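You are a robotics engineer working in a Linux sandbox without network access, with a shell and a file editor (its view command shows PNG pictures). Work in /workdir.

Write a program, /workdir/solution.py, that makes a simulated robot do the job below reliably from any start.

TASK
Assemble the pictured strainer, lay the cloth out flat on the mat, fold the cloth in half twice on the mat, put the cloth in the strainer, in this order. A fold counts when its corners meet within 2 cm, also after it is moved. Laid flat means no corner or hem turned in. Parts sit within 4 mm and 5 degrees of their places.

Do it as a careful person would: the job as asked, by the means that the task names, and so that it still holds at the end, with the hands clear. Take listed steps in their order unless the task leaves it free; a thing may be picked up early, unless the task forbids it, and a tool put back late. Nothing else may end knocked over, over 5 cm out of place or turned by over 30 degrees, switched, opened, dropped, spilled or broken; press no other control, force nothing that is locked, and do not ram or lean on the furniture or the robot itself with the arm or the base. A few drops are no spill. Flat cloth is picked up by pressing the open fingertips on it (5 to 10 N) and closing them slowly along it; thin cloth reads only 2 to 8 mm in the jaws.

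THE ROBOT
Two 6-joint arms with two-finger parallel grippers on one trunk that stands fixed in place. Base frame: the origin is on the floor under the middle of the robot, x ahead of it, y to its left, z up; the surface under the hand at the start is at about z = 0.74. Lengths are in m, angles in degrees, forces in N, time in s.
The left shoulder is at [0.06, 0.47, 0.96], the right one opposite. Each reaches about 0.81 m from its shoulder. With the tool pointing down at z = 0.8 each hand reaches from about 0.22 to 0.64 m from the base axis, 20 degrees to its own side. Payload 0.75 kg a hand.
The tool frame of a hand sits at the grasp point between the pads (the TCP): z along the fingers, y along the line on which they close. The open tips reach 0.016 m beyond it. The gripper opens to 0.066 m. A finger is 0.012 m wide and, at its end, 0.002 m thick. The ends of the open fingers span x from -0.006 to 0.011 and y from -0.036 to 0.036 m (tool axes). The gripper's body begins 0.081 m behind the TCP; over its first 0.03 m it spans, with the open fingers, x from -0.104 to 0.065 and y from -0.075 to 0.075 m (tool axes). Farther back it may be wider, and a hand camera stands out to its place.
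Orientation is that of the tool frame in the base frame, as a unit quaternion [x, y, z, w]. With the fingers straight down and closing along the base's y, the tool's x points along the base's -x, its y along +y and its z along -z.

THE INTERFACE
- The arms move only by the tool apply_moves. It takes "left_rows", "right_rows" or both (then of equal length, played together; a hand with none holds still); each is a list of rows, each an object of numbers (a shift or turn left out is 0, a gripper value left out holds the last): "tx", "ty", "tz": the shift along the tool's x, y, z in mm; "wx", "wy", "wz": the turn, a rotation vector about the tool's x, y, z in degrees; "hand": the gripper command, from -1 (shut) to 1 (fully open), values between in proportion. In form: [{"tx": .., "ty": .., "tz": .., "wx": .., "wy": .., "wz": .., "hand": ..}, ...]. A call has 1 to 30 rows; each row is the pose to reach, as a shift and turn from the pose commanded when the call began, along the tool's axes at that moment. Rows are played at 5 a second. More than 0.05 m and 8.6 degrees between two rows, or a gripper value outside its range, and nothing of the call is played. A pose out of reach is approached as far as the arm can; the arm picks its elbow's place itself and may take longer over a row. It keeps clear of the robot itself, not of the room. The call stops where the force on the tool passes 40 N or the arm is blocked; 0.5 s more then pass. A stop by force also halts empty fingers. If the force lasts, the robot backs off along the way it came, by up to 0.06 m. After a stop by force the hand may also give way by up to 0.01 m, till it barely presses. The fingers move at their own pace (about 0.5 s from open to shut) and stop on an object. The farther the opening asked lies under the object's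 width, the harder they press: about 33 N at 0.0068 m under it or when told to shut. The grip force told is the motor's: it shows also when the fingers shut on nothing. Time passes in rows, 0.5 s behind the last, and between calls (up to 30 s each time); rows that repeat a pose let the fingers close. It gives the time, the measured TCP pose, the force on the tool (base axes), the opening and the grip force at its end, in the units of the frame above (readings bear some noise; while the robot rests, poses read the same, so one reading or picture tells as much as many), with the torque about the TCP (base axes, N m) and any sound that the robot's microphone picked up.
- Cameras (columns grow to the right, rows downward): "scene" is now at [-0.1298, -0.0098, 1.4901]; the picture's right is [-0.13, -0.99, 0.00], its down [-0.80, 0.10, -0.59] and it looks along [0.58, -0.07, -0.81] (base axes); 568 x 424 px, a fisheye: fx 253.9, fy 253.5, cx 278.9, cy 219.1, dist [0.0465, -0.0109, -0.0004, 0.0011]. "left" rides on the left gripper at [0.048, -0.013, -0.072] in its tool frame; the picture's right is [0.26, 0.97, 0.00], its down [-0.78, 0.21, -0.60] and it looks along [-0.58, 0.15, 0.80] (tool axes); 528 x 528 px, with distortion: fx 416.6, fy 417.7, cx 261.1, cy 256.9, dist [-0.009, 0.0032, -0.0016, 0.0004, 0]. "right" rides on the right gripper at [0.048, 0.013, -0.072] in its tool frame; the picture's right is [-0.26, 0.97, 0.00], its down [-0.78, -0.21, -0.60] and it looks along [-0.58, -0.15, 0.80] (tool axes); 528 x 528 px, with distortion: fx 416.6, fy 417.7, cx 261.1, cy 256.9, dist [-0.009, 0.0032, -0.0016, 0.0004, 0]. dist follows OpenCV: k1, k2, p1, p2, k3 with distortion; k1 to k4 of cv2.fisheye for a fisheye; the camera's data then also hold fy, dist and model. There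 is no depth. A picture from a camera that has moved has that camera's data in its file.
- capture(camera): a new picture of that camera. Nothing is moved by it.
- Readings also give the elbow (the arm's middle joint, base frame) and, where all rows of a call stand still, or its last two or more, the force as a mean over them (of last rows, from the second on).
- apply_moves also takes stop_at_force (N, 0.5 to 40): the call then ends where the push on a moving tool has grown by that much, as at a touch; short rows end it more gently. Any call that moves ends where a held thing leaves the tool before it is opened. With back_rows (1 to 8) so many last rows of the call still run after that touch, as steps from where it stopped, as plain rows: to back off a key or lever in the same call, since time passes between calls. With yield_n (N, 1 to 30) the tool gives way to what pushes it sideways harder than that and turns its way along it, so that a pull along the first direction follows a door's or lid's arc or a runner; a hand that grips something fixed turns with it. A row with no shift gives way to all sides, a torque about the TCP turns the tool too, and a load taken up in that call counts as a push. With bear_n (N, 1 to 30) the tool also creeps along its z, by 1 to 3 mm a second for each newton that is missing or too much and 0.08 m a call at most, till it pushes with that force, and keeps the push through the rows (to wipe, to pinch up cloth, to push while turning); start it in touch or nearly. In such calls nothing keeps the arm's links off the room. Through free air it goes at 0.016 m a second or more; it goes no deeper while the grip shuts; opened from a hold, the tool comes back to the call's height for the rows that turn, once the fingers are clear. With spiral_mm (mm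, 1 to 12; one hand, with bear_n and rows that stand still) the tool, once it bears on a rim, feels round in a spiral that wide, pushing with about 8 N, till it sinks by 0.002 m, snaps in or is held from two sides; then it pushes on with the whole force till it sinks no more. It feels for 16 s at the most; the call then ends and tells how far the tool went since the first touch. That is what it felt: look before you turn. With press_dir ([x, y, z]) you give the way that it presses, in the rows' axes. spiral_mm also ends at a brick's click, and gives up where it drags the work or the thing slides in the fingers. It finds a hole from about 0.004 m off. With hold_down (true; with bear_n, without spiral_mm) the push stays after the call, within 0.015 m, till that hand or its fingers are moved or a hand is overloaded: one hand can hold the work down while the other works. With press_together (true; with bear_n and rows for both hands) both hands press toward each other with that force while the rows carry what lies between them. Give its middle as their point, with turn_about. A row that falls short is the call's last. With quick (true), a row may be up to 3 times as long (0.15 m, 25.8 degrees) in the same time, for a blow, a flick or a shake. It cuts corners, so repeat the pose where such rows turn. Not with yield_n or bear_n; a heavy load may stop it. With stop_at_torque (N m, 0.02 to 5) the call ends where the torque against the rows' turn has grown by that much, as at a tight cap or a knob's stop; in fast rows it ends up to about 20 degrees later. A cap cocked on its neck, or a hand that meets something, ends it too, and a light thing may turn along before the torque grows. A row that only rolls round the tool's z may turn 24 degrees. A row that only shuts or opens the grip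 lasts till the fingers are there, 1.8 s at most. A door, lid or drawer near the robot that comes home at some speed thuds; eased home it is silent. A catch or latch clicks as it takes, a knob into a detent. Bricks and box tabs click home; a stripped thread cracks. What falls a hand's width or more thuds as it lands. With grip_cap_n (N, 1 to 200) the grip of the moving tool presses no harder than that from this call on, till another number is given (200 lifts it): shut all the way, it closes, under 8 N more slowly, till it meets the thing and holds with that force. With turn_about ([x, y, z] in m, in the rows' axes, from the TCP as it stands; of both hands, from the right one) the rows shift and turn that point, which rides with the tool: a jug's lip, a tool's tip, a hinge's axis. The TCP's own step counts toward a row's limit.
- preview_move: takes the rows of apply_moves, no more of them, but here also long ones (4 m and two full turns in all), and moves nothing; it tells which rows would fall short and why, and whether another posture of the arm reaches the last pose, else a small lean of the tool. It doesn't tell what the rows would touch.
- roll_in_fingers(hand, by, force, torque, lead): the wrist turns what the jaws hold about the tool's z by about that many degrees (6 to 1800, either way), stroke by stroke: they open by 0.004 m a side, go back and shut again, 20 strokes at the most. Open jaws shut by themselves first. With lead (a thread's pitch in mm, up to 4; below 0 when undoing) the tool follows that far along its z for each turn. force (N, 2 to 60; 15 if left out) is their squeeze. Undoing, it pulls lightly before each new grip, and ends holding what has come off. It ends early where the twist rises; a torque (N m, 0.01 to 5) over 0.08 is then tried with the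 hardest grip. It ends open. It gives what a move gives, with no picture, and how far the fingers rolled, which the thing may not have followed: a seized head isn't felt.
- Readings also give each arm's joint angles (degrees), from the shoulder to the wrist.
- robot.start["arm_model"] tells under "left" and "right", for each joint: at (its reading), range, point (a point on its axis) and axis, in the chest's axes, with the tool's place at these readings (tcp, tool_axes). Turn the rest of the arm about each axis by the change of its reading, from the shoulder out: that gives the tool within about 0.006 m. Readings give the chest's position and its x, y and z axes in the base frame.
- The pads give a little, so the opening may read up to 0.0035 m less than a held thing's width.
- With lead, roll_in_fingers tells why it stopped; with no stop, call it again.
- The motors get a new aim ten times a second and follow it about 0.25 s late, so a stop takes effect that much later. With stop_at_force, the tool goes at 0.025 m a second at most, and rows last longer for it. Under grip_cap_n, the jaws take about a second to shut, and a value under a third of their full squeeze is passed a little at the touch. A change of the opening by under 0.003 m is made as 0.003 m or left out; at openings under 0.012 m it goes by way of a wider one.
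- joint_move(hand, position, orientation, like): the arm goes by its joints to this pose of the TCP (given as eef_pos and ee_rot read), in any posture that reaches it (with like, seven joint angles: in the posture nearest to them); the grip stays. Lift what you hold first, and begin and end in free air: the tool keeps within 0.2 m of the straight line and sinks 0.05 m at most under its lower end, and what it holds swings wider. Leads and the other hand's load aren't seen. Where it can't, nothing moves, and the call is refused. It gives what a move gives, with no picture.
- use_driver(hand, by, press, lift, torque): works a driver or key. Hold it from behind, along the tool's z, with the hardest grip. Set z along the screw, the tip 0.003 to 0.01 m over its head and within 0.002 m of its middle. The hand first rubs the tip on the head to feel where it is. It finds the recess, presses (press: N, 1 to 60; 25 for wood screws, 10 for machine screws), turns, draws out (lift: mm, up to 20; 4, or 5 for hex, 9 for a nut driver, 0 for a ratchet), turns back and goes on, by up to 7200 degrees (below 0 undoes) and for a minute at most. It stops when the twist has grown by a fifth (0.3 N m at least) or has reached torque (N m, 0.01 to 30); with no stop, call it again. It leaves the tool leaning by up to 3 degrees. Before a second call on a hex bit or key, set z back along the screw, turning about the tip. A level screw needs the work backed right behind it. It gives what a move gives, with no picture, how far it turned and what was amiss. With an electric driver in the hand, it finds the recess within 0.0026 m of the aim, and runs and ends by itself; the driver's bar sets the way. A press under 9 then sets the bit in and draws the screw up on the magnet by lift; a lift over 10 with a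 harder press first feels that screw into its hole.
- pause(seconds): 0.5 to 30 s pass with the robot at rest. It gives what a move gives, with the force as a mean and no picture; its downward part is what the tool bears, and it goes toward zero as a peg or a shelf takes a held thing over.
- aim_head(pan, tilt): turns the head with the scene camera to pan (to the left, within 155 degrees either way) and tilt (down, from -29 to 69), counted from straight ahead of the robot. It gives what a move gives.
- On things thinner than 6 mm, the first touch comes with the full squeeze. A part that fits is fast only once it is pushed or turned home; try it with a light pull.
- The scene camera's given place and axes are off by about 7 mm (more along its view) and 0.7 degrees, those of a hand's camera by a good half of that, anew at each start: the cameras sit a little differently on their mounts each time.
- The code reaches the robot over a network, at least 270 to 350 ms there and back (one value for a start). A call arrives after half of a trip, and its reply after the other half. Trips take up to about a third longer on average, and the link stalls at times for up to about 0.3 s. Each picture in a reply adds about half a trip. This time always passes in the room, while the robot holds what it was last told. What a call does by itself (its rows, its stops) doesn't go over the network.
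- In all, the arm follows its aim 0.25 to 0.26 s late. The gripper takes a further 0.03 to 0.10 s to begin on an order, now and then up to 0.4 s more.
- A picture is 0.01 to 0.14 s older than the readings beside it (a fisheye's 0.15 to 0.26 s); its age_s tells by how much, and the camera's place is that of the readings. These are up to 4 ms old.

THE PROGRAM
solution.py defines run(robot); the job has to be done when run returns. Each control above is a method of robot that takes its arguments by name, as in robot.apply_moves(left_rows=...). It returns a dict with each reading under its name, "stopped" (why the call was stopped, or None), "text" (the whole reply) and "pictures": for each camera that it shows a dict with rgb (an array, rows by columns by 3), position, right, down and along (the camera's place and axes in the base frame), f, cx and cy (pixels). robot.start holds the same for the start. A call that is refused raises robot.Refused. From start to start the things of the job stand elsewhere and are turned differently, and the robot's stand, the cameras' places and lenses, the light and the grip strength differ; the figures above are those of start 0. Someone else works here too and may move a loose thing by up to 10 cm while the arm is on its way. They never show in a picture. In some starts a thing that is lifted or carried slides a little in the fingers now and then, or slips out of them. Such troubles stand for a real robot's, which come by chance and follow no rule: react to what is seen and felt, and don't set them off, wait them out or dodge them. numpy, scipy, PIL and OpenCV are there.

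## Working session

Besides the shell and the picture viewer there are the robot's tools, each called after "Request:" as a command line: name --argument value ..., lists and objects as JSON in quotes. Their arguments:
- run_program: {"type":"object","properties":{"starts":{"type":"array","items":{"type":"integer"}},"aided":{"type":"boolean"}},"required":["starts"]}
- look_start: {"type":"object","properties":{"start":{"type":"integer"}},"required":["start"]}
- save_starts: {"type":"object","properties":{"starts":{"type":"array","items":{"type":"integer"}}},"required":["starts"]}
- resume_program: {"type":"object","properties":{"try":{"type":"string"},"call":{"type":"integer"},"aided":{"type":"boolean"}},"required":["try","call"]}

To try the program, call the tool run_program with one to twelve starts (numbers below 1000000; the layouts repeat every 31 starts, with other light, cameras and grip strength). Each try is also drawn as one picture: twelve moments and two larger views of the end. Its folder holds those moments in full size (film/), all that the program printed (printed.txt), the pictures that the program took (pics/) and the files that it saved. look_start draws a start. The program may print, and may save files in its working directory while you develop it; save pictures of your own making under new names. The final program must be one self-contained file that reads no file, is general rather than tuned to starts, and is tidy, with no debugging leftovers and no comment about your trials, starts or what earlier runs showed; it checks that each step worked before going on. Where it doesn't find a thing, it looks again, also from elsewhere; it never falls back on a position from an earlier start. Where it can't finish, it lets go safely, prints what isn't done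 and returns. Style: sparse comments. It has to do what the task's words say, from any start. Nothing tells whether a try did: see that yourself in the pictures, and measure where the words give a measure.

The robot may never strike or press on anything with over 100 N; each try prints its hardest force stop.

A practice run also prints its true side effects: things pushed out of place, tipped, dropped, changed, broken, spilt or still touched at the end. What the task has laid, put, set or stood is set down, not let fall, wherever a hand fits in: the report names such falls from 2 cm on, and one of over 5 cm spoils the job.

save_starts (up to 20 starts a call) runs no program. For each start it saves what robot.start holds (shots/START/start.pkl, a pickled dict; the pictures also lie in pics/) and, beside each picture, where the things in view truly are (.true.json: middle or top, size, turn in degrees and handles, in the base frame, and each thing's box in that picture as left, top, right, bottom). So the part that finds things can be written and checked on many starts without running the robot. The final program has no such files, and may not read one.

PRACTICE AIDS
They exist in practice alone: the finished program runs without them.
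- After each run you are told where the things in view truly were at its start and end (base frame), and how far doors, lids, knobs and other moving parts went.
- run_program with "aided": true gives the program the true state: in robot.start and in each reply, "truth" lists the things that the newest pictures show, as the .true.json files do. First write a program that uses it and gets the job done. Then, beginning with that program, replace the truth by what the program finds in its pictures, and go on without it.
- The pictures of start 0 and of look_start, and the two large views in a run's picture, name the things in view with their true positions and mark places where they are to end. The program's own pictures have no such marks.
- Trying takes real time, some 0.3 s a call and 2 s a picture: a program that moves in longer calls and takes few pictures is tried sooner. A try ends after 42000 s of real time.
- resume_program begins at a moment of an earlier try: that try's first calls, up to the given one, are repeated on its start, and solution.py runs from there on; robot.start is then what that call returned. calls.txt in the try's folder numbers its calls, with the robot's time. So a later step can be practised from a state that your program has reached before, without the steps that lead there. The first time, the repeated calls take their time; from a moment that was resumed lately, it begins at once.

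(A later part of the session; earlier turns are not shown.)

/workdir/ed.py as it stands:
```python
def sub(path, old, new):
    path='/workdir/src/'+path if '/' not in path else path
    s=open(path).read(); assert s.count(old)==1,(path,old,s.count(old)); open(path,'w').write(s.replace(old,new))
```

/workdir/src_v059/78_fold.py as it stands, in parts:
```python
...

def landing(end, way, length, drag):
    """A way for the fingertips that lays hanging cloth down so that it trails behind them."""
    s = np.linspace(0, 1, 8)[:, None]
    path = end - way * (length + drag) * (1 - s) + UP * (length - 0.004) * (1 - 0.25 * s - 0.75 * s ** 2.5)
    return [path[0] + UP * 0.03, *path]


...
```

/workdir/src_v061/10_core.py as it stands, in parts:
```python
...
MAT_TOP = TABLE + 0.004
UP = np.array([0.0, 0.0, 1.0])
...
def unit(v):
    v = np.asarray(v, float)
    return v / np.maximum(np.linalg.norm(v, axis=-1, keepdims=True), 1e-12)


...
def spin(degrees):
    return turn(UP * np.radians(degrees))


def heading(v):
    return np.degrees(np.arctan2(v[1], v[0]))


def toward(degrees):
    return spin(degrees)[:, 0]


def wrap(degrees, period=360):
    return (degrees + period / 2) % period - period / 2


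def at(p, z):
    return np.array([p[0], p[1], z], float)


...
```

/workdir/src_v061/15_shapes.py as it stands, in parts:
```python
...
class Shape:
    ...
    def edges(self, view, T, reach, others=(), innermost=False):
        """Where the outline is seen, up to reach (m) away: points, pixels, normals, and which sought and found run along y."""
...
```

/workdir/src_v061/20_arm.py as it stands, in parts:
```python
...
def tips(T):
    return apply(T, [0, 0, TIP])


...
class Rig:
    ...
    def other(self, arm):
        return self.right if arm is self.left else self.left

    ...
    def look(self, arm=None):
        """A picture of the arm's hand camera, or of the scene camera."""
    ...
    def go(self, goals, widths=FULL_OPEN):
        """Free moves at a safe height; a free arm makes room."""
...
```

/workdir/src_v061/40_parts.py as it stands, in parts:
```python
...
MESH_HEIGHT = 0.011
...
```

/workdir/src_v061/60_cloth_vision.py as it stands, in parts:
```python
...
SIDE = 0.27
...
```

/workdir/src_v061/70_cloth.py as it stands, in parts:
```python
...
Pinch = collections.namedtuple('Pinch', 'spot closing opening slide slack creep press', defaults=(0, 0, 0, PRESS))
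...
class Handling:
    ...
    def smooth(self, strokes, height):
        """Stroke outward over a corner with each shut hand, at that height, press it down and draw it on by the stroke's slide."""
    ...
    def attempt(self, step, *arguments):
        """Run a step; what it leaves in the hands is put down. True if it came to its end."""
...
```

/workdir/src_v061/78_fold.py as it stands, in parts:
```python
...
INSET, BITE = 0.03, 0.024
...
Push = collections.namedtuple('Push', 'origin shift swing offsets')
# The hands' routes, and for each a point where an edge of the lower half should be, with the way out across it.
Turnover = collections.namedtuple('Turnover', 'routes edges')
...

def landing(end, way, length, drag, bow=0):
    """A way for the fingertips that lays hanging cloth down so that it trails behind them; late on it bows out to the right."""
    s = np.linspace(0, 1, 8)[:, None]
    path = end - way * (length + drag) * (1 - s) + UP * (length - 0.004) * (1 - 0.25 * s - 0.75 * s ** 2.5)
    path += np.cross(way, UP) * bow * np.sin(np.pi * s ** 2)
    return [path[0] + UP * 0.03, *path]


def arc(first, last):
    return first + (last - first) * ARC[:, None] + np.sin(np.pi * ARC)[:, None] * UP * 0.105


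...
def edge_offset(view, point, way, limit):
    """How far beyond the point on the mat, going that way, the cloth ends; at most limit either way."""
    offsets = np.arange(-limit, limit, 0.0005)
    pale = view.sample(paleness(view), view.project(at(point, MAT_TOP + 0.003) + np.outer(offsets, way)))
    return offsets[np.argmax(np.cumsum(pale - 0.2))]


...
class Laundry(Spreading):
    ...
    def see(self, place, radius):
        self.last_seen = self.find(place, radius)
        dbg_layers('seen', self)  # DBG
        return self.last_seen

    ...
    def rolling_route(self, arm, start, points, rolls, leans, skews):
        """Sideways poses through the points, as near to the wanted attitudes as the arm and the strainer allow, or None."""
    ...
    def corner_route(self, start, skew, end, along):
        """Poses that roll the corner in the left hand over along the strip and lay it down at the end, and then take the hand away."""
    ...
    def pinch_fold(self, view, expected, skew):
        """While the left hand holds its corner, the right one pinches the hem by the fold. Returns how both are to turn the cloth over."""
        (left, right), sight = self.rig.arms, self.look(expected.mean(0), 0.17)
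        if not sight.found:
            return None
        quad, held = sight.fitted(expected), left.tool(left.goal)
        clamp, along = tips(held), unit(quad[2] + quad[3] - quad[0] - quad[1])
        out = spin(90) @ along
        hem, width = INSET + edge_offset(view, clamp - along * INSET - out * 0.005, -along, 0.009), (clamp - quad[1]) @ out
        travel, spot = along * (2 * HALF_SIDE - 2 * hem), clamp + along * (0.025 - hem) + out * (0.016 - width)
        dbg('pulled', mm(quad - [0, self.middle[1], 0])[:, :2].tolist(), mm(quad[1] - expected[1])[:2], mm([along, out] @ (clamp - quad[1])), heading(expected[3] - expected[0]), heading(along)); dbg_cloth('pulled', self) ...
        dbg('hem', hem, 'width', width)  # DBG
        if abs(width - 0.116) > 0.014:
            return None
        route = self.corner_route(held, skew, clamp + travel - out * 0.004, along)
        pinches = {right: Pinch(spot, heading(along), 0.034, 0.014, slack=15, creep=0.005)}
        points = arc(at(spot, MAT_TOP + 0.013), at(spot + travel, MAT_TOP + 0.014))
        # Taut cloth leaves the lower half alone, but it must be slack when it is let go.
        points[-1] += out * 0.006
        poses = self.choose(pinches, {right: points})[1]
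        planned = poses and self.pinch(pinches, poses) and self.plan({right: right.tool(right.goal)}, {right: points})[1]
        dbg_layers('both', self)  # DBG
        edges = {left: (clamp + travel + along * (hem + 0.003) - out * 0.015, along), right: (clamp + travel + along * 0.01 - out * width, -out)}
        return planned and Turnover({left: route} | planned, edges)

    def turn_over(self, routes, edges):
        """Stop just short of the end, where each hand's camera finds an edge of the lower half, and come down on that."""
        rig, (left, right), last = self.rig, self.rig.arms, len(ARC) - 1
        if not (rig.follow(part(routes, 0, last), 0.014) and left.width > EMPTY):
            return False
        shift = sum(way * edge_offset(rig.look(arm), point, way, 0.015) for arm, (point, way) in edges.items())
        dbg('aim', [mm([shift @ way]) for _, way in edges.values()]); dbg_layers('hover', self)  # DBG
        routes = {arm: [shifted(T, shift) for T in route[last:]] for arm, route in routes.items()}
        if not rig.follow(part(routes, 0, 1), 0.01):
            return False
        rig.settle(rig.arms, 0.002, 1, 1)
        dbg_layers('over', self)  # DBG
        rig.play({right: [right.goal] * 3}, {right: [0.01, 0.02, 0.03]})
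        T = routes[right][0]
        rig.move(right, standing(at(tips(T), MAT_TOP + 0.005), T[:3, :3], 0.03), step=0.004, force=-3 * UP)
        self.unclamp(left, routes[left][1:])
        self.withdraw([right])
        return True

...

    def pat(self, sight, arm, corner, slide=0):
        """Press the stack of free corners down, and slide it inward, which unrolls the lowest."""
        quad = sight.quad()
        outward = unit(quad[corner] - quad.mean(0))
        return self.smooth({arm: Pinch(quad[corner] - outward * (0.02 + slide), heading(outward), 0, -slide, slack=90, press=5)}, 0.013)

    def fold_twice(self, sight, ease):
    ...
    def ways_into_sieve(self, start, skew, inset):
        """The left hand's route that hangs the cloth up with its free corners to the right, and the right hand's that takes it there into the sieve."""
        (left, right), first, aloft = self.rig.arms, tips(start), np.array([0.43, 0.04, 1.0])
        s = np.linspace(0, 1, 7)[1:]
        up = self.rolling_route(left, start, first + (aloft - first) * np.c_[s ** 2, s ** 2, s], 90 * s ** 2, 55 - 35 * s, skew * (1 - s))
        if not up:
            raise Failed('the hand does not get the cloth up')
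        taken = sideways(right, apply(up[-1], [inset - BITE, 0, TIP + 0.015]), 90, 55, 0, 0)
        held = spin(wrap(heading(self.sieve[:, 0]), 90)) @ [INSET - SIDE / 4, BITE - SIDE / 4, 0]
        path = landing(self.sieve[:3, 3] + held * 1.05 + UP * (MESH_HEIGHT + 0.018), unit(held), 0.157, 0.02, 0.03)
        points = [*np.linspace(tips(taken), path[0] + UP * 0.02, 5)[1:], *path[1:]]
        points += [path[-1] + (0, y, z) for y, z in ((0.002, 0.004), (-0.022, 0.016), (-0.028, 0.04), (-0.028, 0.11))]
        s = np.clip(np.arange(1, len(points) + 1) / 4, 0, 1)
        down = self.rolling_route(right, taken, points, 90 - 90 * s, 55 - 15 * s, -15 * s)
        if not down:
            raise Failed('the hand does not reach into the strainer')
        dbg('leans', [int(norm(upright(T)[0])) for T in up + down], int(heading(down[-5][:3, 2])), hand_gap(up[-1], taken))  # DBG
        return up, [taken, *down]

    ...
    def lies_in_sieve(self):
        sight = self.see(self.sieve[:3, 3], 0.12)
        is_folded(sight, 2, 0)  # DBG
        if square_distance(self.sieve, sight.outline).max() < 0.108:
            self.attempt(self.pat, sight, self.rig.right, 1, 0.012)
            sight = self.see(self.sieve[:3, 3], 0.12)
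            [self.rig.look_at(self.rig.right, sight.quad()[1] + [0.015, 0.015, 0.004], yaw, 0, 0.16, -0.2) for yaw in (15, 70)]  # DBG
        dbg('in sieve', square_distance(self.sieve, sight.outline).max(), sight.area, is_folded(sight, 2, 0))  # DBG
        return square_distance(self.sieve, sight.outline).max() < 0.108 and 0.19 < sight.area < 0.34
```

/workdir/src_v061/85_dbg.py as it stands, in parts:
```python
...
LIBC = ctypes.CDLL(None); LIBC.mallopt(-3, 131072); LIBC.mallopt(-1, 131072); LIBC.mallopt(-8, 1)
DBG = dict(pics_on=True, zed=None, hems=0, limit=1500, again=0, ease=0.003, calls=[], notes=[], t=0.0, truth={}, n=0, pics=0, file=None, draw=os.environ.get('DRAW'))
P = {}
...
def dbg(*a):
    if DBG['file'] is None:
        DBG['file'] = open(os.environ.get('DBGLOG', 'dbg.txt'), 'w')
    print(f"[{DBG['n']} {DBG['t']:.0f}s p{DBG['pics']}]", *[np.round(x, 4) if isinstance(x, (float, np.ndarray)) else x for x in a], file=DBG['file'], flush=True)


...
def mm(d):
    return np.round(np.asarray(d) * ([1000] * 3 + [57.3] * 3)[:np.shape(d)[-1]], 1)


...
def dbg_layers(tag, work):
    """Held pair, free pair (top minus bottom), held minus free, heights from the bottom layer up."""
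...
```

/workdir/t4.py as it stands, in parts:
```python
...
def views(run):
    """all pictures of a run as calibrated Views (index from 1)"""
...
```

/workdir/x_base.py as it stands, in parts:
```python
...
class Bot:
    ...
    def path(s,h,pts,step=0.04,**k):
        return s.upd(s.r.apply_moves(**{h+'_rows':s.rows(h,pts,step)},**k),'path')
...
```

```bash
cd /workdir && cat > /tmp/e.py <<'E'
from ed import sub
f='78_fold.py'
sub(f,"# The hands' routes, and for each a point where an edge of the lower half should be, with the way out across it.","# The hands' routes, and the edges of the lower half that each hand's camera expects: a point, the way out across it, and a weight.")
sub(f,'''def landing(end, way, length, drag, bow=0):
    """A way for the fingertips that lays hanging cloth down so that it trails behind them; late on it bows out to the right."""''','''def landing(end, way, length, drag):
    """A way for the fingertips that lays hanging cloth down so that it trails behind them."""''')
sub(f,"    path += np.cross(way, UP) * bow * np.sin(np.pi * s ** 2)\n","")
sub(f,'''        route = self.corner_route(held, skew, clamp + travel - out * 0.004, along)
        pinches = {right: Pinch(spot, heading(along), 0.034, 0.014, slack=15, creep=0.005)}
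        points = arc(at(spot, MAT_TOP + 0.013), at(spot + travel, MAT_TOP + 0.014))
        # Taut cloth leaves the lower half alone, but it must be slack when it is let go.
        points[-1] += out * 0.006
''','''        end = clamp + travel
        route = self.corner_route(held, skew, end, along)
        pinches = {right: Pinch(spot, heading(along), 0.034, 0.014, slack=15, creep=0.005)}
        points = arc(at(spot, MAT_TOP + 0.013), at(spot + travel + out * 0.004, MAT_TOP + 0.014))
        # Taut cloth leaves the lower half alone, but it must be slack when it is let go.
        points[-1] += out * 0.007
''')
sub(f,'''        edges = {left: (clamp + travel + along * (hem + 0.003) - out * 0.015, along), right: (clamp + travel + along * 0.01 - out * width, -out)}
''','''        edges = {left: [(end + along * (hem + 0.004) - out * 0.015, along, 1), (end + (along + out) * 0.015, out, 0.5)],
                 right: [(end + along * 0.01 - out * (width + 0.006), -out, 0.5)]}
''')
sub(f,'''        shift = sum(way * edge_offset(rig.look(arm), point, way, 0.015) for arm, (point, way) in edges.items())
        dbg('aim', [mm([shift @ way]) for _, way in edges.values()]); dbg_layers('hover', self)  # DBG
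''','''        views = {arm: rig.look(arm) for arm in edges}
        shift = sum(way * weight * edge_offset(views[arm], point, way, 0.015) for arm in edges for point, way, weight in edges[arm])
        dbg('aim', mm([edge_offset(views[arm], point, way, 0.015) for arm in edges for point, way, weight in edges[arm]])); dbg_layers('hover', self)  # DBG
''')
sub(f,'''    def pat(self, sight, arm, corner, slide=0):
        """Press the stack of free corners down, and slide it inward, which unrolls the lowest."""
        quad = sight.quad()
        outward = unit(quad[corner] - quad.mean(0))
        return self.smooth({arm: Pinch(quad[corner] - outward * (0.02 + slide), heading(outward), 0, -slide, slack=90, press=5)}, 0.013)
''','''    def pat(self, sight, arm, corner, depth=0.02, slide=0):
        """Press the folded cloth down that far in from its free corners, and slide it away from them, which unrolls the lowest."""
        quad = sight.quad()
        outward = unit(quad[corner] - quad.mean(0))
        return self.smooth({arm: Pinch(quad[corner] - outward * (depth + slide), heading(outward), 0, -slide, slack=90, press=5)}, 0.013)
''')
sub(f,'''        path = landing(self.sieve[:3, 3] + held * 1.05 + UP * (MESH_HEIGHT + 0.018), unit(held), 0.157, 0.02, 0.03)
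        points = [*np.linspace(tips(taken), path[0] + UP * 0.02, 5)[1:], *path[1:]]
        points += [path[-1] + (0, y, z) for y, z in ((0.002, 0.004), (-0.022, 0.016), (-0.028, 0.04), (-0.028, 0.11))]
        s = np.clip(np.arange(1, len(points) + 1) / 4, 0, 1)
        down = self.rolling_route(right, taken, points, 90 - 90 * s, 55 - 15 * s, -15 * s)
''','''        path = landing(self.sieve[:3, 3] + way * 0.06 + UP * (MESH_HEIGHT + 0.018), way, 0.157, 0.02)
        points = [*np.linspace(tips(taken), path[0] + UP * 0.02, 5)[1:], *path[1:]]
        points += [path[-1] + way * out + UP * z for out, z in ((-0.002, 0.004), (0.032, 0.016), (0.038, 0.04), (0.038, 0.11))]
        s = np.clip(np.arange(1, len(points) + 1) / 4, 0, 1)
        # In this attitude the cloth bends across its diagonal, which does not shift the layers on each other.
        down = self.rolling_route(right, taken, points, 90 - 50 * s, 55 - 10 * s, slant * s)
''')
sub(f,"        held = spin(wrap(heading(self.sieve[:, 0]), 90)) @ [INSET - SIDE / 4, BITE - SIDE / 4, 0]\n","        slant = wrap(heading(self.sieve[:, 0]), 90)\n        way = toward(slant - 135)\n")
sub(f,'''            self.attempt(self.pat, sight, self.rig.right, 1, 0.012)
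            sight = self.see(self.sieve[:3, 3], 0.12)
''','''            for depth, slide in ((0.07, 0.018), (0.02, 0)):
                self.attempt(self.pat, sight, self.rig.right, 1, depth, slide)
                sight = self.see(self.sieve[:3, 3], 0.12)
''')
E
python3 /tmp/e.py 2>&1 | tail -3 || true; PYTHONPATH=. python3 /tmp/e.py; cat dry8.py
```

```text
from dry3 import *
import os
mys=[float(a) for a in sys.argv[1:] if a[-1].isdigit() and a[0] in '-0'] or (-0.05,0,0.05,0.1); names=[a for a in sys.argv[1:] if a[0].isalpha()]
m.edge_offset=lambda v,p,w,l:float(os.environ.get('HEM' if l<.01 else 'AIM',0))
for my in mys:
    w=setup(my); p=w.place; nxt=[None]; m.Sight=lambda *a,**k:nxt[0]
    def corner(k):
        def f():
            way=np.array([0,1.,0]); sd=np.cross(m.UP,way); tip=np.array([0.42,min(my,-.01)+k,0])
            kite=made([q[:2] for q in(tip,tip+(way+sd)*.08,tip+way*.3,tip+(way-sd)*.08)])
            tri=made([(p[0]+.05,p[1]+.17),(p[0]-.15,p[1]+0.0),(p[0]+.05,p[1]-.17)]); flat=made(rect(p,.135,.135,2)); seq=iter([kite,kite,tri,flat,flat])
            m.Sight=lambda *a,**k:next(seq)
            w.look(np.array([0.6,my+0.33,0.74])); return w.open_out(made([(0.68,my+0.38),(0.58,my+0.39),(0.55,my+0.3),(0.57,my+0.25),(0.6,my+0.23),(0.66,my+0.27)]).corners,False)
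        return f
    def hem(poly,k=0):
        s=made(poly); w.look(s.middle); return w.lay_by_corners(s,[q for q in s.pairs() if not k or (q[1].place+q[2].place)[0]*k>2*k*s.middle[0]+.1][:3],m.HEM_GRIPS[0])
    def sq(k):
        def f():
            q=np.array(rect(p,.135,.135,2)); q[2:,1]+=0.02*(1-2*k); w.look(p); return w.square_up(made(q),k)
        return f
    strip=p-m.AWAY*.03
    s0=made(rect(strip,.069,.137,1)); shift,swing=w.strip_errors(s0.quad()); c=strip+shift
    H=w.strip_heading
    s1=lambda d=(0,0,0),a=0:made(rect(c+d,.137,.069,H+a))
    pk=lambda c,a:made(rect(c,.069,.069,a)); c2=c+m.toward(H)*.06+m.toward(H+90)*.006; c3=w.packet_place
    def st(d,a):
        w.look(c3,.12); s=pk(c3+d,a); return w.lift_into_sieve(s,.003)
    def two(d=(0,0,0),a=0,least=.002):
        w.look(c,.17); after=s1(np.array(d)+m.toward(H+90)*(.03-d[1]+.002*a)*.5,a-(.03-d[1]+.002*a)*260); m.Sight=lambda *a,**k:after; return w.fold_again(s1(d,a),least)
    steps=dict(corner=corner(0),tri=lambda:hem([(0.30,my+0.2),(0.30,my-0.12),(0.385,my-0.173),(0.53,my+0.057)]),far=lambda:hem(rect(p,.135,.135),1),near=lambda:hem(rect(p,.135,.135),-1),
        sq0=sq(0),sq1=sq(1),
        **{f'onmat_{i}':(lambda d=d:(w.look(p),w.draw_on_mat(made(rect(p+d,.136,.136,4))))[1]) for i,d in enumerate([(-.04,0,0),(0,.04,0),(0,-.04,0),(.04,0,0)])},
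        one=lambda:(w.look(p),w.fold_once(made(rect(p,.136,.136,2)),strip))[1],
        turn=lambda:(w.look(strip,.17),w.turn_strip(s0))[1],
        turn_2=lambda:(w.look(strip,.17),w.turn_strip(made(rect(strip+[.012,.01,0],.069,.137,-4))))[1],
        turn_3=lambda:(w.look(strip,.17),w.turn_strip(made(rect(strip-[.012,.01,0],.069,.137,5))))[1],
        turn_b=lambda:(w.look(c,.17),w.turn_strip(s1((.012,0,0),6)))[1],
        two=two,
        two_l=lambda:two((.01,.016,0),4.5),two_r=lambda:two((-.01,-.016,0),-4.5),two_f=lambda:two((.015,-.005,0),-4.5),two_n=lambda:two((-.015,0.005,0),4.5),
        two_back=lambda:two(least=.004),
        pat=lambda:(w.look(c2,.12),w.pat(pk(c2,H-8),w.rig.left,3))[1],
        pat_s=lambda:(w.look(w.sieve[:3,3],.12),w.pat(pk(w.sieve[:3,3],-5),w.rig.right,1,.012))[1],pat_t=lambda:(w.look(w.sieve[:3,3],.12),w.pat(pk(w.sieve[:3,3]-.015,5),w.rig.right,1,.012))[1],
        pat_v=lambda:all([w.rig.look_at(w.rig.right,w.sieve[:3,3]+[-.055,-.055,.016],y,0,.16,-.2) for y in (15,70)]),
        slide=lambda:(w.look(c2,.12),w.slide(c2,c3-c2,100-H))[1],slide_b=lambda:(w.look(c3,.12),w.slide(c3+[0,.03,0],np.array([0,-.03,0]),8))[1],
        stow=lambda:st([0,0,0],0),stow_l=lambda:st([0,.012,0],7),stow_r=lambda:st([0,-.012,0],-7),stow_f=lambda:st([.012,0,0],7),stow_n=lambda:st([-.012,0,0],-7),
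        look=lambda:w.look(w.sieve[:3,3],.12) and True)
    for name,f in steps.items():
        if names and name not in names and name.split('_')[0] not in names: continue
        m.Sight=lambda *a,**k:None; TAUT[0]=0.33; rows[0]=0; worst.clear(); t=time.time(); m.dbg('=====',my,name)
        try: r=f()
        except m.Failed as e: r='FAILED '+str(e); m.dbg(traceback.format_exc()); w.rig.holding=[]
        if w.rig.holding: w.put_down()
        print(my,name,r if isinstance(r,(bool,str)) else '-','rows',rows[0],'cpu %.1f'%(time.time()-t),{k:round(float(v),3) for k,v in worst.items()},flush=True)Traceback (most recent call last):
  File "/tmp/e.py", line 3, in <module>
    sub(f,"# The hands' routes, and for each a point where an edge of the lower half should be, with the way out across it.","# The hands' routes, and the edges of the lower half that each hand's camera expects: a point, the way out across it, and a weight.")
    ~~~^^^^^^^^^^^^^^^^^^^^^^^^^^^^^^^^^^^^^^^^^^^^^^^^^^^^^^^^^^^^^^^^^^^^^^^^^^^^^^^^^^^^^^^^^^^^^^^^^^^^^^^^^^^^^^^^^^^^^^^^^^^^^^^^^^^^^^^^^^^^^^^^^^^^^^^^^^^^^^^^^^^^^^^^^^^^^^^^^^^^^^^^^^^^^^^^^^^^^^^^^^^^^^^^^^^^^^^^^^^^^^^^^^^^^^^^^^^^^^^^^^^^^^^^^^^^
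  File "/workdir/ed.py", line 3, in sub
    s=open(path).read(); assert s.count(old)==1,(path,old,s.count(old)); open(path,'w').write(s.replace(old,new))
                                ^^^^^^^^^^^^^^^
AssertionError: ('/workdir/src/78_fold.py', "# The hands' routes, and for each a point where an edge of the lower half should be, with the way out across it.", 0)
```

```bash
cd /workdir && sed -i 's/w.rig.right,1,.012))\[1\],pat_t/w.rig.right,1,.07,.018))[1],pat_t/; s/w.rig.right,1,.012))\[1\],$/w.rig.right,1))[1],/' dry8.py && diff <(cat src_v061/78_fold.py) src/78_fold.py | grep -c '^>' && sh dd.sh two pat stow; grep -h leans /tmp/dbg.txt /tmp/dbg2.txt | sed 's/, /,/g' | awk 'NR%5==1'
```

```text
24
-0.05 two True rows 188 cpu 1.5 {'jump': 0.16, 'gap': 0.01}
-0.05 two_l True rows 169 cpu 1.6 {'jump': 0.179, 'gap': 0.011}
-0.05 two_r True rows 172 cpu 1.4 {'jump': 0.187, 'gap': 0.011}
-0.05 two_f True rows 168 cpu 1.4 {'jump': 0.225, 'gap': 0.016}
-0.05 two_n True rows 168 cpu 1.5 {'jump': 0.203, 'gap': 0.013}
-0.05 two_back False rows 104 cpu 0.8 {'jump': 0.131, 'gap': 0.01}
-0.05 pat True rows 75 cpu 0.9 {'jump': 0.239, 'gap': 0.012}
-0.05 pat_s True rows 63 cpu 2.4 {'jump': 0.135, 'gap': 0.323}
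-0.05 pat_t True rows 51 cpu 2.3 {'jump': 0.117, 'gap': 0.737}
-0.05 pat_v True rows 16 cpu 0.1 {'jump': 0.126, 'gap': 0.808}
-0.05 stow True rows 221 cpu 1.1 {'jump': 0.227, 'gap': 0.009}
-0.05 stow_l True rows 225 cpu 1.1 {'jump': 0.23, 'gap': 0.013}
-0.05 stow_r True rows 226 cpu 1.1 {'jump': 0.202, 'gap': 0.016}
-0.05 stow_f True rows 227 cpu 1.1 {'jump': 0.23, 'gap': 0.015}
-0.05 stow_n True rows 225 cpu 1.0 {'jump': 0.203, 'gap': 0.016}
0.0 two True rows 160 cpu 1.3 {'jump': 0.22, 'gap': 0.019}
0.0 two_l True rows 166 cpu 1.3 {'jump': 0.207, 'gap': 0.017}
0.0 two_r True rows 170 cpu 1.2 {'jump': 0.238, 'gap': 0.014}
0.0 two_f True rows 168 cpu 1.4 {'jump': 0.217, 'gap': 0.021}
0.0 two_n True rows 171 cpu 1.3 {'jump': 0.223, 'gap': 0.012}
0.0 two_back False rows 89 cpu 0.6 {'jump': 0.22, 'gap': 0.025}
0.0 pat True rows 62 cpu 0.9 {'jump': 0.17, 'gap': 0.019}
0.0 pat_s True rows 65 cpu 2.3 {'jump': 0.128, 'gap': 0.276}
0.0 pat_t True rows 50 cpu 2.3 {'jump': 0.128, 'gap': 0.688}
0.0 pat_v True rows 16 cpu 0.1 {'jump': 0.127, 'gap': 0.758}
0.0 stow True rows 214 cpu 0.9 {'jump': 0.233, 'gap': 0.023}
0.0 stow_l True rows 219 cpu 0.8 {'jump': 0.236, 'gap': 0.023}
0.0 stow_r True rows 220 cpu 0.8 {'jump': 0.212, 'gap': 0.023}
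0.0 stow_f True rows 221 cpu 0.8 {'jump': 0.233, 'gap': 0.023}
0.0 stow_n True rows 219 cpu 0.8 {'jump': 0.22, 'gap': 0.021}
0.05 two True rows 161 cpu 1.2 {'jump': 0.206, 'gap': 0.045}
0.05 two_l True rows 166 cpu 1.2 {'jump': 0.2, 'gap': 0.009}
0.05 two_r True rows 170 cpu 1.2 {'jump': 0.199, 'gap': 0.02}
0.05 two_f True rows 199 cpu 1.2 {'jump': 0.225, 'gap': 0.008}
0.05 two_n True rows 177 cpu 1.1 {'jump': 0.189, 'gap': 0.045}
0.05 two_back False rows 86 cpu 0.5 {'jump': 0.204, 'gap': 0.01}
0.05 pat True rows 77 cpu 1.1 {'jump': 0.156, 'gap': 0.09}
0.05 pat_s True rows 61 cpu 2.3 {'jump': 0.117, 'gap': 0.266}
0.05 pat_t True rows 51 cpu 2.3 {'jump': 0.119, 'gap': 0.638}
0.05 pat_v True rows 16 cpu 0.1 {'jump': 0.126, 'gap': 0.708}
0.05 stow True rows 218 cpu 0.8 {'jump': 0.221, 'gap': 0.023}
0.05 stow_l True rows 220 cpu 0.7 {'jump': 0.222, 'gap': 0.023}
0.05 stow_r True rows 224 cpu 0.8 {'jump': 0.22, 'gap': 0.023}
0.05 stow_f True rows 221 cpu 0.8 {'jump': 0.221, 'gap': 0.023}
0.05 stow_n True rows 221 cpu 0.8 {'jump': 0.222, 'gap': 0.023}
0.1 two True rows 164 cpu 1.2 {'jump': 0.225, 'gap': 0.04}
0.1 two_l - rows 93 cpu 1.1 {'jump': 0.23, 'gap': 0.017}
0.1 two_r True rows 161 cpu 1.2 {'jump': 0.221, 'gap': 0.04}
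0.1 two_f True rows 168 cpu 1.4 {'jump': 0.226, 'gap': 0.01}
0.1 two_n True rows 176 cpu 1.1 {'jump': 0.191, 'gap': 0.04}
0.1 two_back False rows 85 cpu 0.7 {'jump': 0.225, 'gap': 0.019}
0.1 pat True rows 78 cpu 1.2 {'jump': 0.264, 'gap': 0.007}
0.1 pat_s True rows 60 cpu 2.2 {'jump': 0.126, 'gap': 0.231}
0.1 pat_t True rows 51 cpu 2.2 {'jump': 0.123, 'gap': 0.588}
0.1 pat_v True rows 16 cpu 0.1 {'jump': 0.126, 'gap': 0.658}
0.1 stow True rows 215 cpu 0.9 {'jump': 0.186, 'gap': 0.023}
0.1 stow_l True rows 219 cpu 0.9 {'jump': 0.186, 'gap': 0.023}
0.1 stow_r True rows 219 cpu 0.9 {'jump': 0.187, 'gap': 0.023}
0.1 stow_f True rows 220 cpu 1.0 {'jump': 0.186, 'gap': 0.023}
0.1 stow_n True rows 220 cpu 0.9 {'jump': 0.189, 'gap': 0.023}
[0 0s p0] leans [50,45,40,35,25,19,54,50,50,45,45,45,45,45,45,45,45,31,35,45,45,45] 82 0.0233
[0 0s p0] leans [50,45,40,35,25,19,54,50,50,45,45,45,45,45,45,45,45,31,35,45,45,45] 82 0.0233
[0 0s p0] leans [50,45,40,35,25,19,54,50,50,45,45,45,45,45,45,45,45,31,35,45,45,45] 82 0.0233
[0 0s p0] leans [50,45,40,35,25,19,54,50,50,45,45,45,45,45,45,45,45,31,35,45,45,45] 82 0.0233
```

```bash
cd /workdir && for v in "0.05 0.032 0.016" "0.05 0.03 0.02" "0.045 0.03 0.018"; do set -- $v; sed -i -E "s/way \* 0\.[0-9]+ \+ UP \* \(MESH/way * $1 + UP * (MESH/; s/\(\(-0.002, 0.004\), \([0-9.]+, [0-9.]+\)/((-0.002, 0.004), ($2, $3)/" src/78_fold.py; python3 build.py src/90_main.py; python3 dry8.py -0.05 stow_f >/dev/null; echo $v; grep -h leans /tmp/dbg.txt| sed 's/, /,/g'; done
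```

```text
0.05 0.032 0.016
[0 0s p0] leans [50,45,40,35,25,19,54,50,50,45,45,45,45,45,45,45,45,35,40,45,45,45] 85 0.0233
0.05 0.03 0.02
[0 0s p0] leans [50,45,40,35,25,19,54,50,50,45,45,45,45,45,45,45,45,35,40,45,45,45] 85 0.0233
0.045 0.03 0.018
[0 0s p0] leans [50,45,40,35,25,19,54,50,50,45,45,45,45,45,45,45,45,36,41,45,45,45] 83 0.0233
```

```bash
cd /workdir && sed -i -E "s/way \* 0\.[0-9]+ \+ UP \* \(MESH/way * 0.052 + UP * (MESH/; s/\(\(-0.002, 0.004\), \([0-9.]+, [0-9.]+\)/((-0.002, 0.004), (0.032, 0.017)/" src/78_fold.py && sed -i 's/limit=1500, again=0, ease=0.003/limit=1900, again=1900, ease=0/' src/85_dbg.py && python3 build.py src/90_main.py
```

```text
(no output)
```

Request:
run_program --starts '[161,162,163,165,167,168,170,187]' --aided true

```text
start 161: the program ran to its end; ended at 1272 s after 647 calls; force stops 0; side effects: none; picture: runs/062_start161/film.png
truly, at the start (base frame, m): bearer rail middle [0.552, -0.373, 0.757], turned -87.0 degrees; bearer rail middle [0.603, -0.385, 0.757], turned -89.0 degrees; bearer rail middle [0.682, -0.332, 0.757], turned -92.0 degrees; strainer middle [0.375, 0.322, 0.758], turned 84.0 degrees; cloth middle [0.613, 0.262, 0.758], its own corners [[0.685, 0.328, 0.741], [0.648, 0.24, 0.741], [0.573, 0.196, 0.749], [0.603, 0.34, 0.757]], 23% lying open; mat top [0.453, -0.05, 0.744], turned 90.0 degrees; strain sieve top [0.375, 0.322, 0.751], turned 84.0 degrees; stoneware dish middle [0.398, -0.375, 0.765], turned -90.0 degrees
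truly, at the end (base frame, m): bearer rail middle [0.324, -0.374, 0.791], turned -90.0 degrees; bearer rail middle [0.399, -0.376, 0.791], turned -90.0 degrees; bearer rail middle [0.474, -0.375, 0.791], turned -90.0 degrees; strainer middle [0.4, -0.374, 0.809], turned 90.0 degrees; cloth middle [0.416, -0.36, 0.809], its own corners [[0.349, -0.42, 0.81], [0.338, -0.41, 0.811], [0.341, -0.412, 0.803], [0.348, -0.412, 0.811]], 25% lying open; mat top [0.453, -0.05, 0.744], turned 90.0 degrees; strain sieve top [0.4, -0.374, 0.802], turned -90.0 degrees; stoneware dish middle [0.398, -0.375, 0.765], turned -90.0 degrees

start 162: the program ran to its end; ended at 1889 s after 917 calls; force stops 0; side effects: none; picture: runs/062_start162/film.png
truly, at the start (base frame, m): bearer rail middle [0.558, -0.435, 0.757], turned -92.0 degrees; bearer rail middle [0.603, -0.37, 0.757], turned -90.0 degrees; bearer rail middle [0.653, -0.29, 0.757], turned -98.0 degrees; strainer middle [0.385, 0.282, 0.758], turned -84.0 degrees; cloth middle [0.596, 0.263, 0.756], its own corners [[0.646, 0.353, 0.741], [0.627, 0.245, 0.741], [0.562, 0.154, 0.741], [0.618, 0.323, 0.742]], 25% lying open; mat top [0.453, -0.05, 0.744], turned 90.0 degrees; strain sieve top [0.385, 0.282, 0.751], turned -84.0 degrees
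truly, at the end (base frame, m): bearer rail middle [0.324, -0.373, 0.791], turned -90.0 degrees; bearer rail middle [0.399, -0.375, 0.791], turned -90.0 degrees; bearer rail middle [0.474, -0.374, 0.791], turned -90.0 degrees; strainer middle [0.4, -0.374, 0.809], turned -90.0 degrees; cloth middle [0.409, -0.368, 0.809], its own corners [[0.337, -0.423, 0.803], [0.34, -0.428, 0.806], [0.34, -0.422, 0.818], [0.354, -0.413, 0.803]], 25% lying open; mat top [0.453, -0.05, 0.744], turned 90.0 degrees; strain sieve top [0.4, -0.374, 0.802], turned -90.0 degrees; stoneware dish middle [0.398, -0.375, 0.765], turned -90.0 degrees

start 163: the program ran to its end; ended at 586 s after 327 calls; force stops 0; side effects: none; picture: runs/062_start163/film.png
truly, at the start (base frame, m): bearer rail middle [0.551, -0.399, 0.757], turned -88.0 degrees; bearer rail middle [0.601, -0.373, 0.757], turned -92.0 degrees; bearer rail middle [0.677, -0.373, 0.757], turned -80.0 degrees; strainer middle [0.381, 0.253, 0.758], turned -94.0 degrees; cloth middle [0.566, 0.271, 0.756], its own corners [[0.646, 0.341, 0.741], [0.645, 0.252, 0.747], [0.518, 0.185, 0.741], [0.494, 0.319, 0.783]], 31% lying open; mat top [0.453, -0.05, 0.744], turned 90.0 degrees; strain sieve top [0.381, 0.253, 0.751], turned -94.0 degrees; stoneware dish middle [0.398, -0.375, 0.765], turned -90.0 degrees
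truly, at the end (base frame, m): bearer rail middle [0.322, -0.375, 0.791], turned -90.0 degrees; bearer rail middle [0.399, -0.375, 0.791], turned -90.0 degrees; bearer rail middle [0.474, -0.376, 0.791], turned -90.0 degrees; strainer middle [0.386, -0.004, 0.762], turned -91.0 degrees; cloth middle [0.564, 0.267, 0.754], its own corners [[0.646, 0.341, 0.741], [0.645, 0.252, 0.747], [0.518, 0.185, 0.741], [0.442, 0.252, 0.741]], 35% lying open; mat top [0.453, -0.05, 0.744], turned 90.0 degrees; strain sieve top [0.386, -0.004, 0.755], turned -91.0 degrees; stoneware dish middle [0.398, -0.375, 0.765], turned -90.0 degrees
Stopped because the sieve could not be set on the rails. Not done: assemble the strainer, lay the cloth flat, fold the cloth twice, put the cloth in the strainer.

start 165: the program ran to its end; ended at 1902 s after 913 calls; force stops 1, the hardest at 52 N; side effects: none; picture: runs/062_start165/film.png
truly, at the start (base frame, m): bearer rail middle [0.553, -0.378, 0.757], turned -89.0 degrees; bearer rail middle [0.627, -0.403, 0.757], turned -81.0 degrees; bearer rail middle [0.718, -0.411, 0.757], turned 87.0 degrees; strainer middle [0.389, 0.314, 0.758], turned 0.0 degrees; cloth middle [0.626, 0.264, 0.758], its own corners [[0.681, 0.347, 0.741], [0.648, 0.247, 0.741], [0.588, 0.171, 0.761], [0.64, 0.342, 0.743]], 25% lying open; mat top [0.453, -0.05, 0.744], turned 90.0 degrees; strain sieve top [0.389, 0.314, 0.751], turned 0.0 degrees; stoneware dish middle [0.398, -0.375, 0.765], turned -90.0 degrees; leaflet middle [0.742, -0.034, 0.873], turned -95.0 degrees
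truly, at the end (base frame, m): bearer rail middle [0.323, -0.375, 0.791], turned -90.0 degrees; bearer rail middle [0.399, -0.374, 0.791], turned -90.0 degrees; bearer rail middle [0.473, -0.375, 0.791], turned 90.0 degrees; strainer middle [0.398, -0.374, 0.809], turned -90.0 degrees; cloth middle [0.396, -0.37, 0.81], its own corners [[0.319, -0.42, 0.81], [0.326, -0.421, 0.812], [0.319, -0.415, 0.803], [0.321, -0.416, 0.81]], 25% lying open; mat top [0.453, -0.05, 0.744], turned 90.0 degrees; strain sieve top [0.398, -0.374, 0.802], turned -90.0 degrees; stoneware dish middle [0.398, -0.375, 0.765], turned -90.0 degrees

start 167: the program ran to its end; ended at 898 s after 483 calls; force stops 0; side effects: none; picture: runs/062_start167/film.png
truly, at the start (base frame, m): bearer rail middle [0.56, -0.265, 0.757], turned -93.0 degrees; bearer rail middle [0.609, -0.264, 0.757], turned -89.0 degrees; bearer rail middle [0.651, -0.279, 0.757], turned -91.0 degrees; strainer middle [0.383, 0.339, 0.758], turned -87.0 degrees; cloth middle [0.575, 0.386, 0.759], its own corners [[0.629, 0.476, 0.741], [0.616, 0.379, 0.741], [0.563, 0.301, 0.741], [0.611, 0.422, 0.762]], 26% lying open; mat top [0.453, 0.05, 0.744], turned 90.0 degrees; strain sieve top [0.383, 0.339, 0.751], turned -87.0 degrees; stoneware dish middle [0.398, -0.275, 0.765], turned -90.0 degrees
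truly, at the end (base frame, m): bearer rail middle [0.323, -0.274, 0.791], turned -90.0 degrees; bearer rail middle [0.398, -0.274, 0.791], turned -90.0 degrees; bearer rail middle [0.473, -0.275, 0.791], turned -90.0 degrees; strainer middle [0.398, -0.274, 0.809], turned -90.0 degrees; cloth middle [0.406, -0.264, 0.808], its own corners [[0.334, -0.318, 0.808], [0.332, -0.32, 0.806], [0.329, -0.315, 0.803], [0.357, -0.32, 0.803]], 26% lying open; mat top [0.453, 0.05, 0.744], turned 90.0 degrees; strain sieve top [0.398, -0.274, 0.802], turned -90.0 degrees; stoneware dish middle [0.398, -0.275, 0.765], turned -90.0 degrees

start 168: the program ran to its end; ended at 1797 s after 896 calls; force stops 0; side effects: none; picture: runs/062_start168/film.png
truly, at the start (base frame, m): bearer rail middle [0.658, -0.268, 0.757], turned -90.0 degrees; bearer rail middle [0.561, -0.333, 0.757], turned -94.0 degrees; bearer rail middle [0.731, -0.298, 0.757], turned -85.0 degrees; strainer middle [0.388, 0.343, 0.758], turned -87.0 degrees; cloth middle [0.601, 0.318, 0.76], its own corners [[0.666, 0.401, 0.741], [0.634, 0.313, 0.741], [0.578, 0.258, 0.741], [0.609, 0.375, 0.766]], 25% lying open; mat top [0.453, 0.05, 0.744], turned 90.0 degrees; strain sieve top [0.388, 0.343, 0.751], turned -87.0 degrees; leaflet middle [0.794, 0.128, 0.873], turned -95.0 degrees
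truly, at the end (base frame, m): bearer rail middle [0.398, -0.274, 0.791], turned -90.0 degrees; bearer rail middle [0.323, -0.274, 0.791], turned -90.0 degrees; bearer rail middle [0.473, -0.275, 0.791], turned -90.0 degrees; strainer middle [0.399, -0.273, 0.809], turned -90.0 degrees; cloth middle [0.408, -0.271, 0.809], its own corners [[0.337, -0.305, 0.808], [0.346, -0.328, 0.805], [0.33, -0.32, 0.803], [0.346, -0.319, 0.811]], 25% lying open; mat top [0.453, 0.05, 0.744], turned 90.0 degrees; strain sieve top [0.399, -0.273, 0.802], turned -90.0 degrees; stoneware dish middle [0.398, -0.275, 0.765], turned -90.0 degrees

start 170: the program ran to its end; ended at 1441 s after 758 calls; force stops 0; side effects: none; picture: runs/062_start170/film.png
truly, at the start (base frame, m): bearer rail middle [0.557, -0.347, 0.757], turned -93.0 degrees; bearer rail middle [0.614, -0.312, 0.757], turned -91.0 degrees; bearer rail middle [0.648, -0.32, 0.757], turned -90.0 degrees; strainer middle [0.375, 0.356, 0.758], turned -86.0 degrees; cloth middle [0.566, 0.329, 0.757], its own corners [[0.644, 0.415, 0.741], [0.633, 0.318, 0.746], [0.521, 0.264, 0.741], [0.547, 0.348, 0.784]], 30% lying open; mat top [0.453, 0.0, 0.744], turned 90.0 degrees; strain sieve top [0.375, 0.356, 0.751], turned -86.0 degrees
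truly, at the end (base frame, m): bearer rail middle [0.322, -0.325, 0.791], turned -90.0 degrees; bearer rail middle [0.397, -0.325, 0.791], turned -90.0 degrees; bearer rail middle [0.473, -0.325, 0.791], turned -90.0 degrees; strainer middle [0.399, -0.324, 0.809], turned -90.0 degrees; cloth middle [0.409, -0.321, 0.809], its own corners [[0.333, -0.371, 0.803], [0.331, -0.367, 0.803], [0.331, -0.372, 0.809], [0.341, -0.373, 0.814]], 25% lying open; mat top [0.453, 0.0, 0.744], turned 90.0 degrees; strain sieve top [0.399, -0.324, 0.802], turned -90.0 degrees; stoneware dish middle [0.398, -0.325, 0.765], turned -90.0 degrees

start 187: the program ran to its end; ended at 1916 s after 919 calls; force stops 0; side effects: none; picture: runs/062_start187/film.png
truly, at the start (base frame, m): bearer rail middle [0.558, -0.251, 0.757], turned -96.0 degrees; bearer rail middle [0.716, -0.315, 0.757], turned -87.0 degrees; bearer rail middle [0.633, -0.249, 0.757], turned -81.0 degrees; strainer middle [0.381, 0.395, 0.758], turned -84.0 degrees; cloth middle [0.584, 0.402, 0.755], its own corners [[0.677, 0.469, 0.742], [0.644, 0.372, 0.741], [0.53, 0.337, 0.741], [0.572, 0.469, 0.774]], 31% lying open; mat top [0.453, 0.1, 0.744], turned 90.0 degrees; strain sieve top [0.381, 0.395, 0.751], turned -84.0 degrees; stoneware dish middle [0.398, -0.225, 0.765], turned -90.0 degrees
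truly, at the end (base frame, m): bearer rail middle [0.323, -0.225, 0.791], turned -90.0 degrees; bearer rail middle [0.473, -0.225, 0.791], turned -90.0 degrees; bearer rail middle [0.398, -0.225, 0.791], turned -90.0 degrees; strainer middle [0.397, -0.226, 0.809], turned -90.0 degrees; cloth middle [0.479, 0.19, 0.758], its own corners [[0.422, 0.211, 0.773], [0.418, 0.217, 0.757], [0.451, 0.126, 0.745], [0.473, 0.214, 0.746]], 24% lying open; mat top [0.453, 0.1, 0.744], turned 90.0 degrees; strain sieve top [0.397, -0.226, 0.802], turned -90.0 degrees; stoneware dish middle [0.398, -0.225, 0.765], turned -90.0 degrees
```

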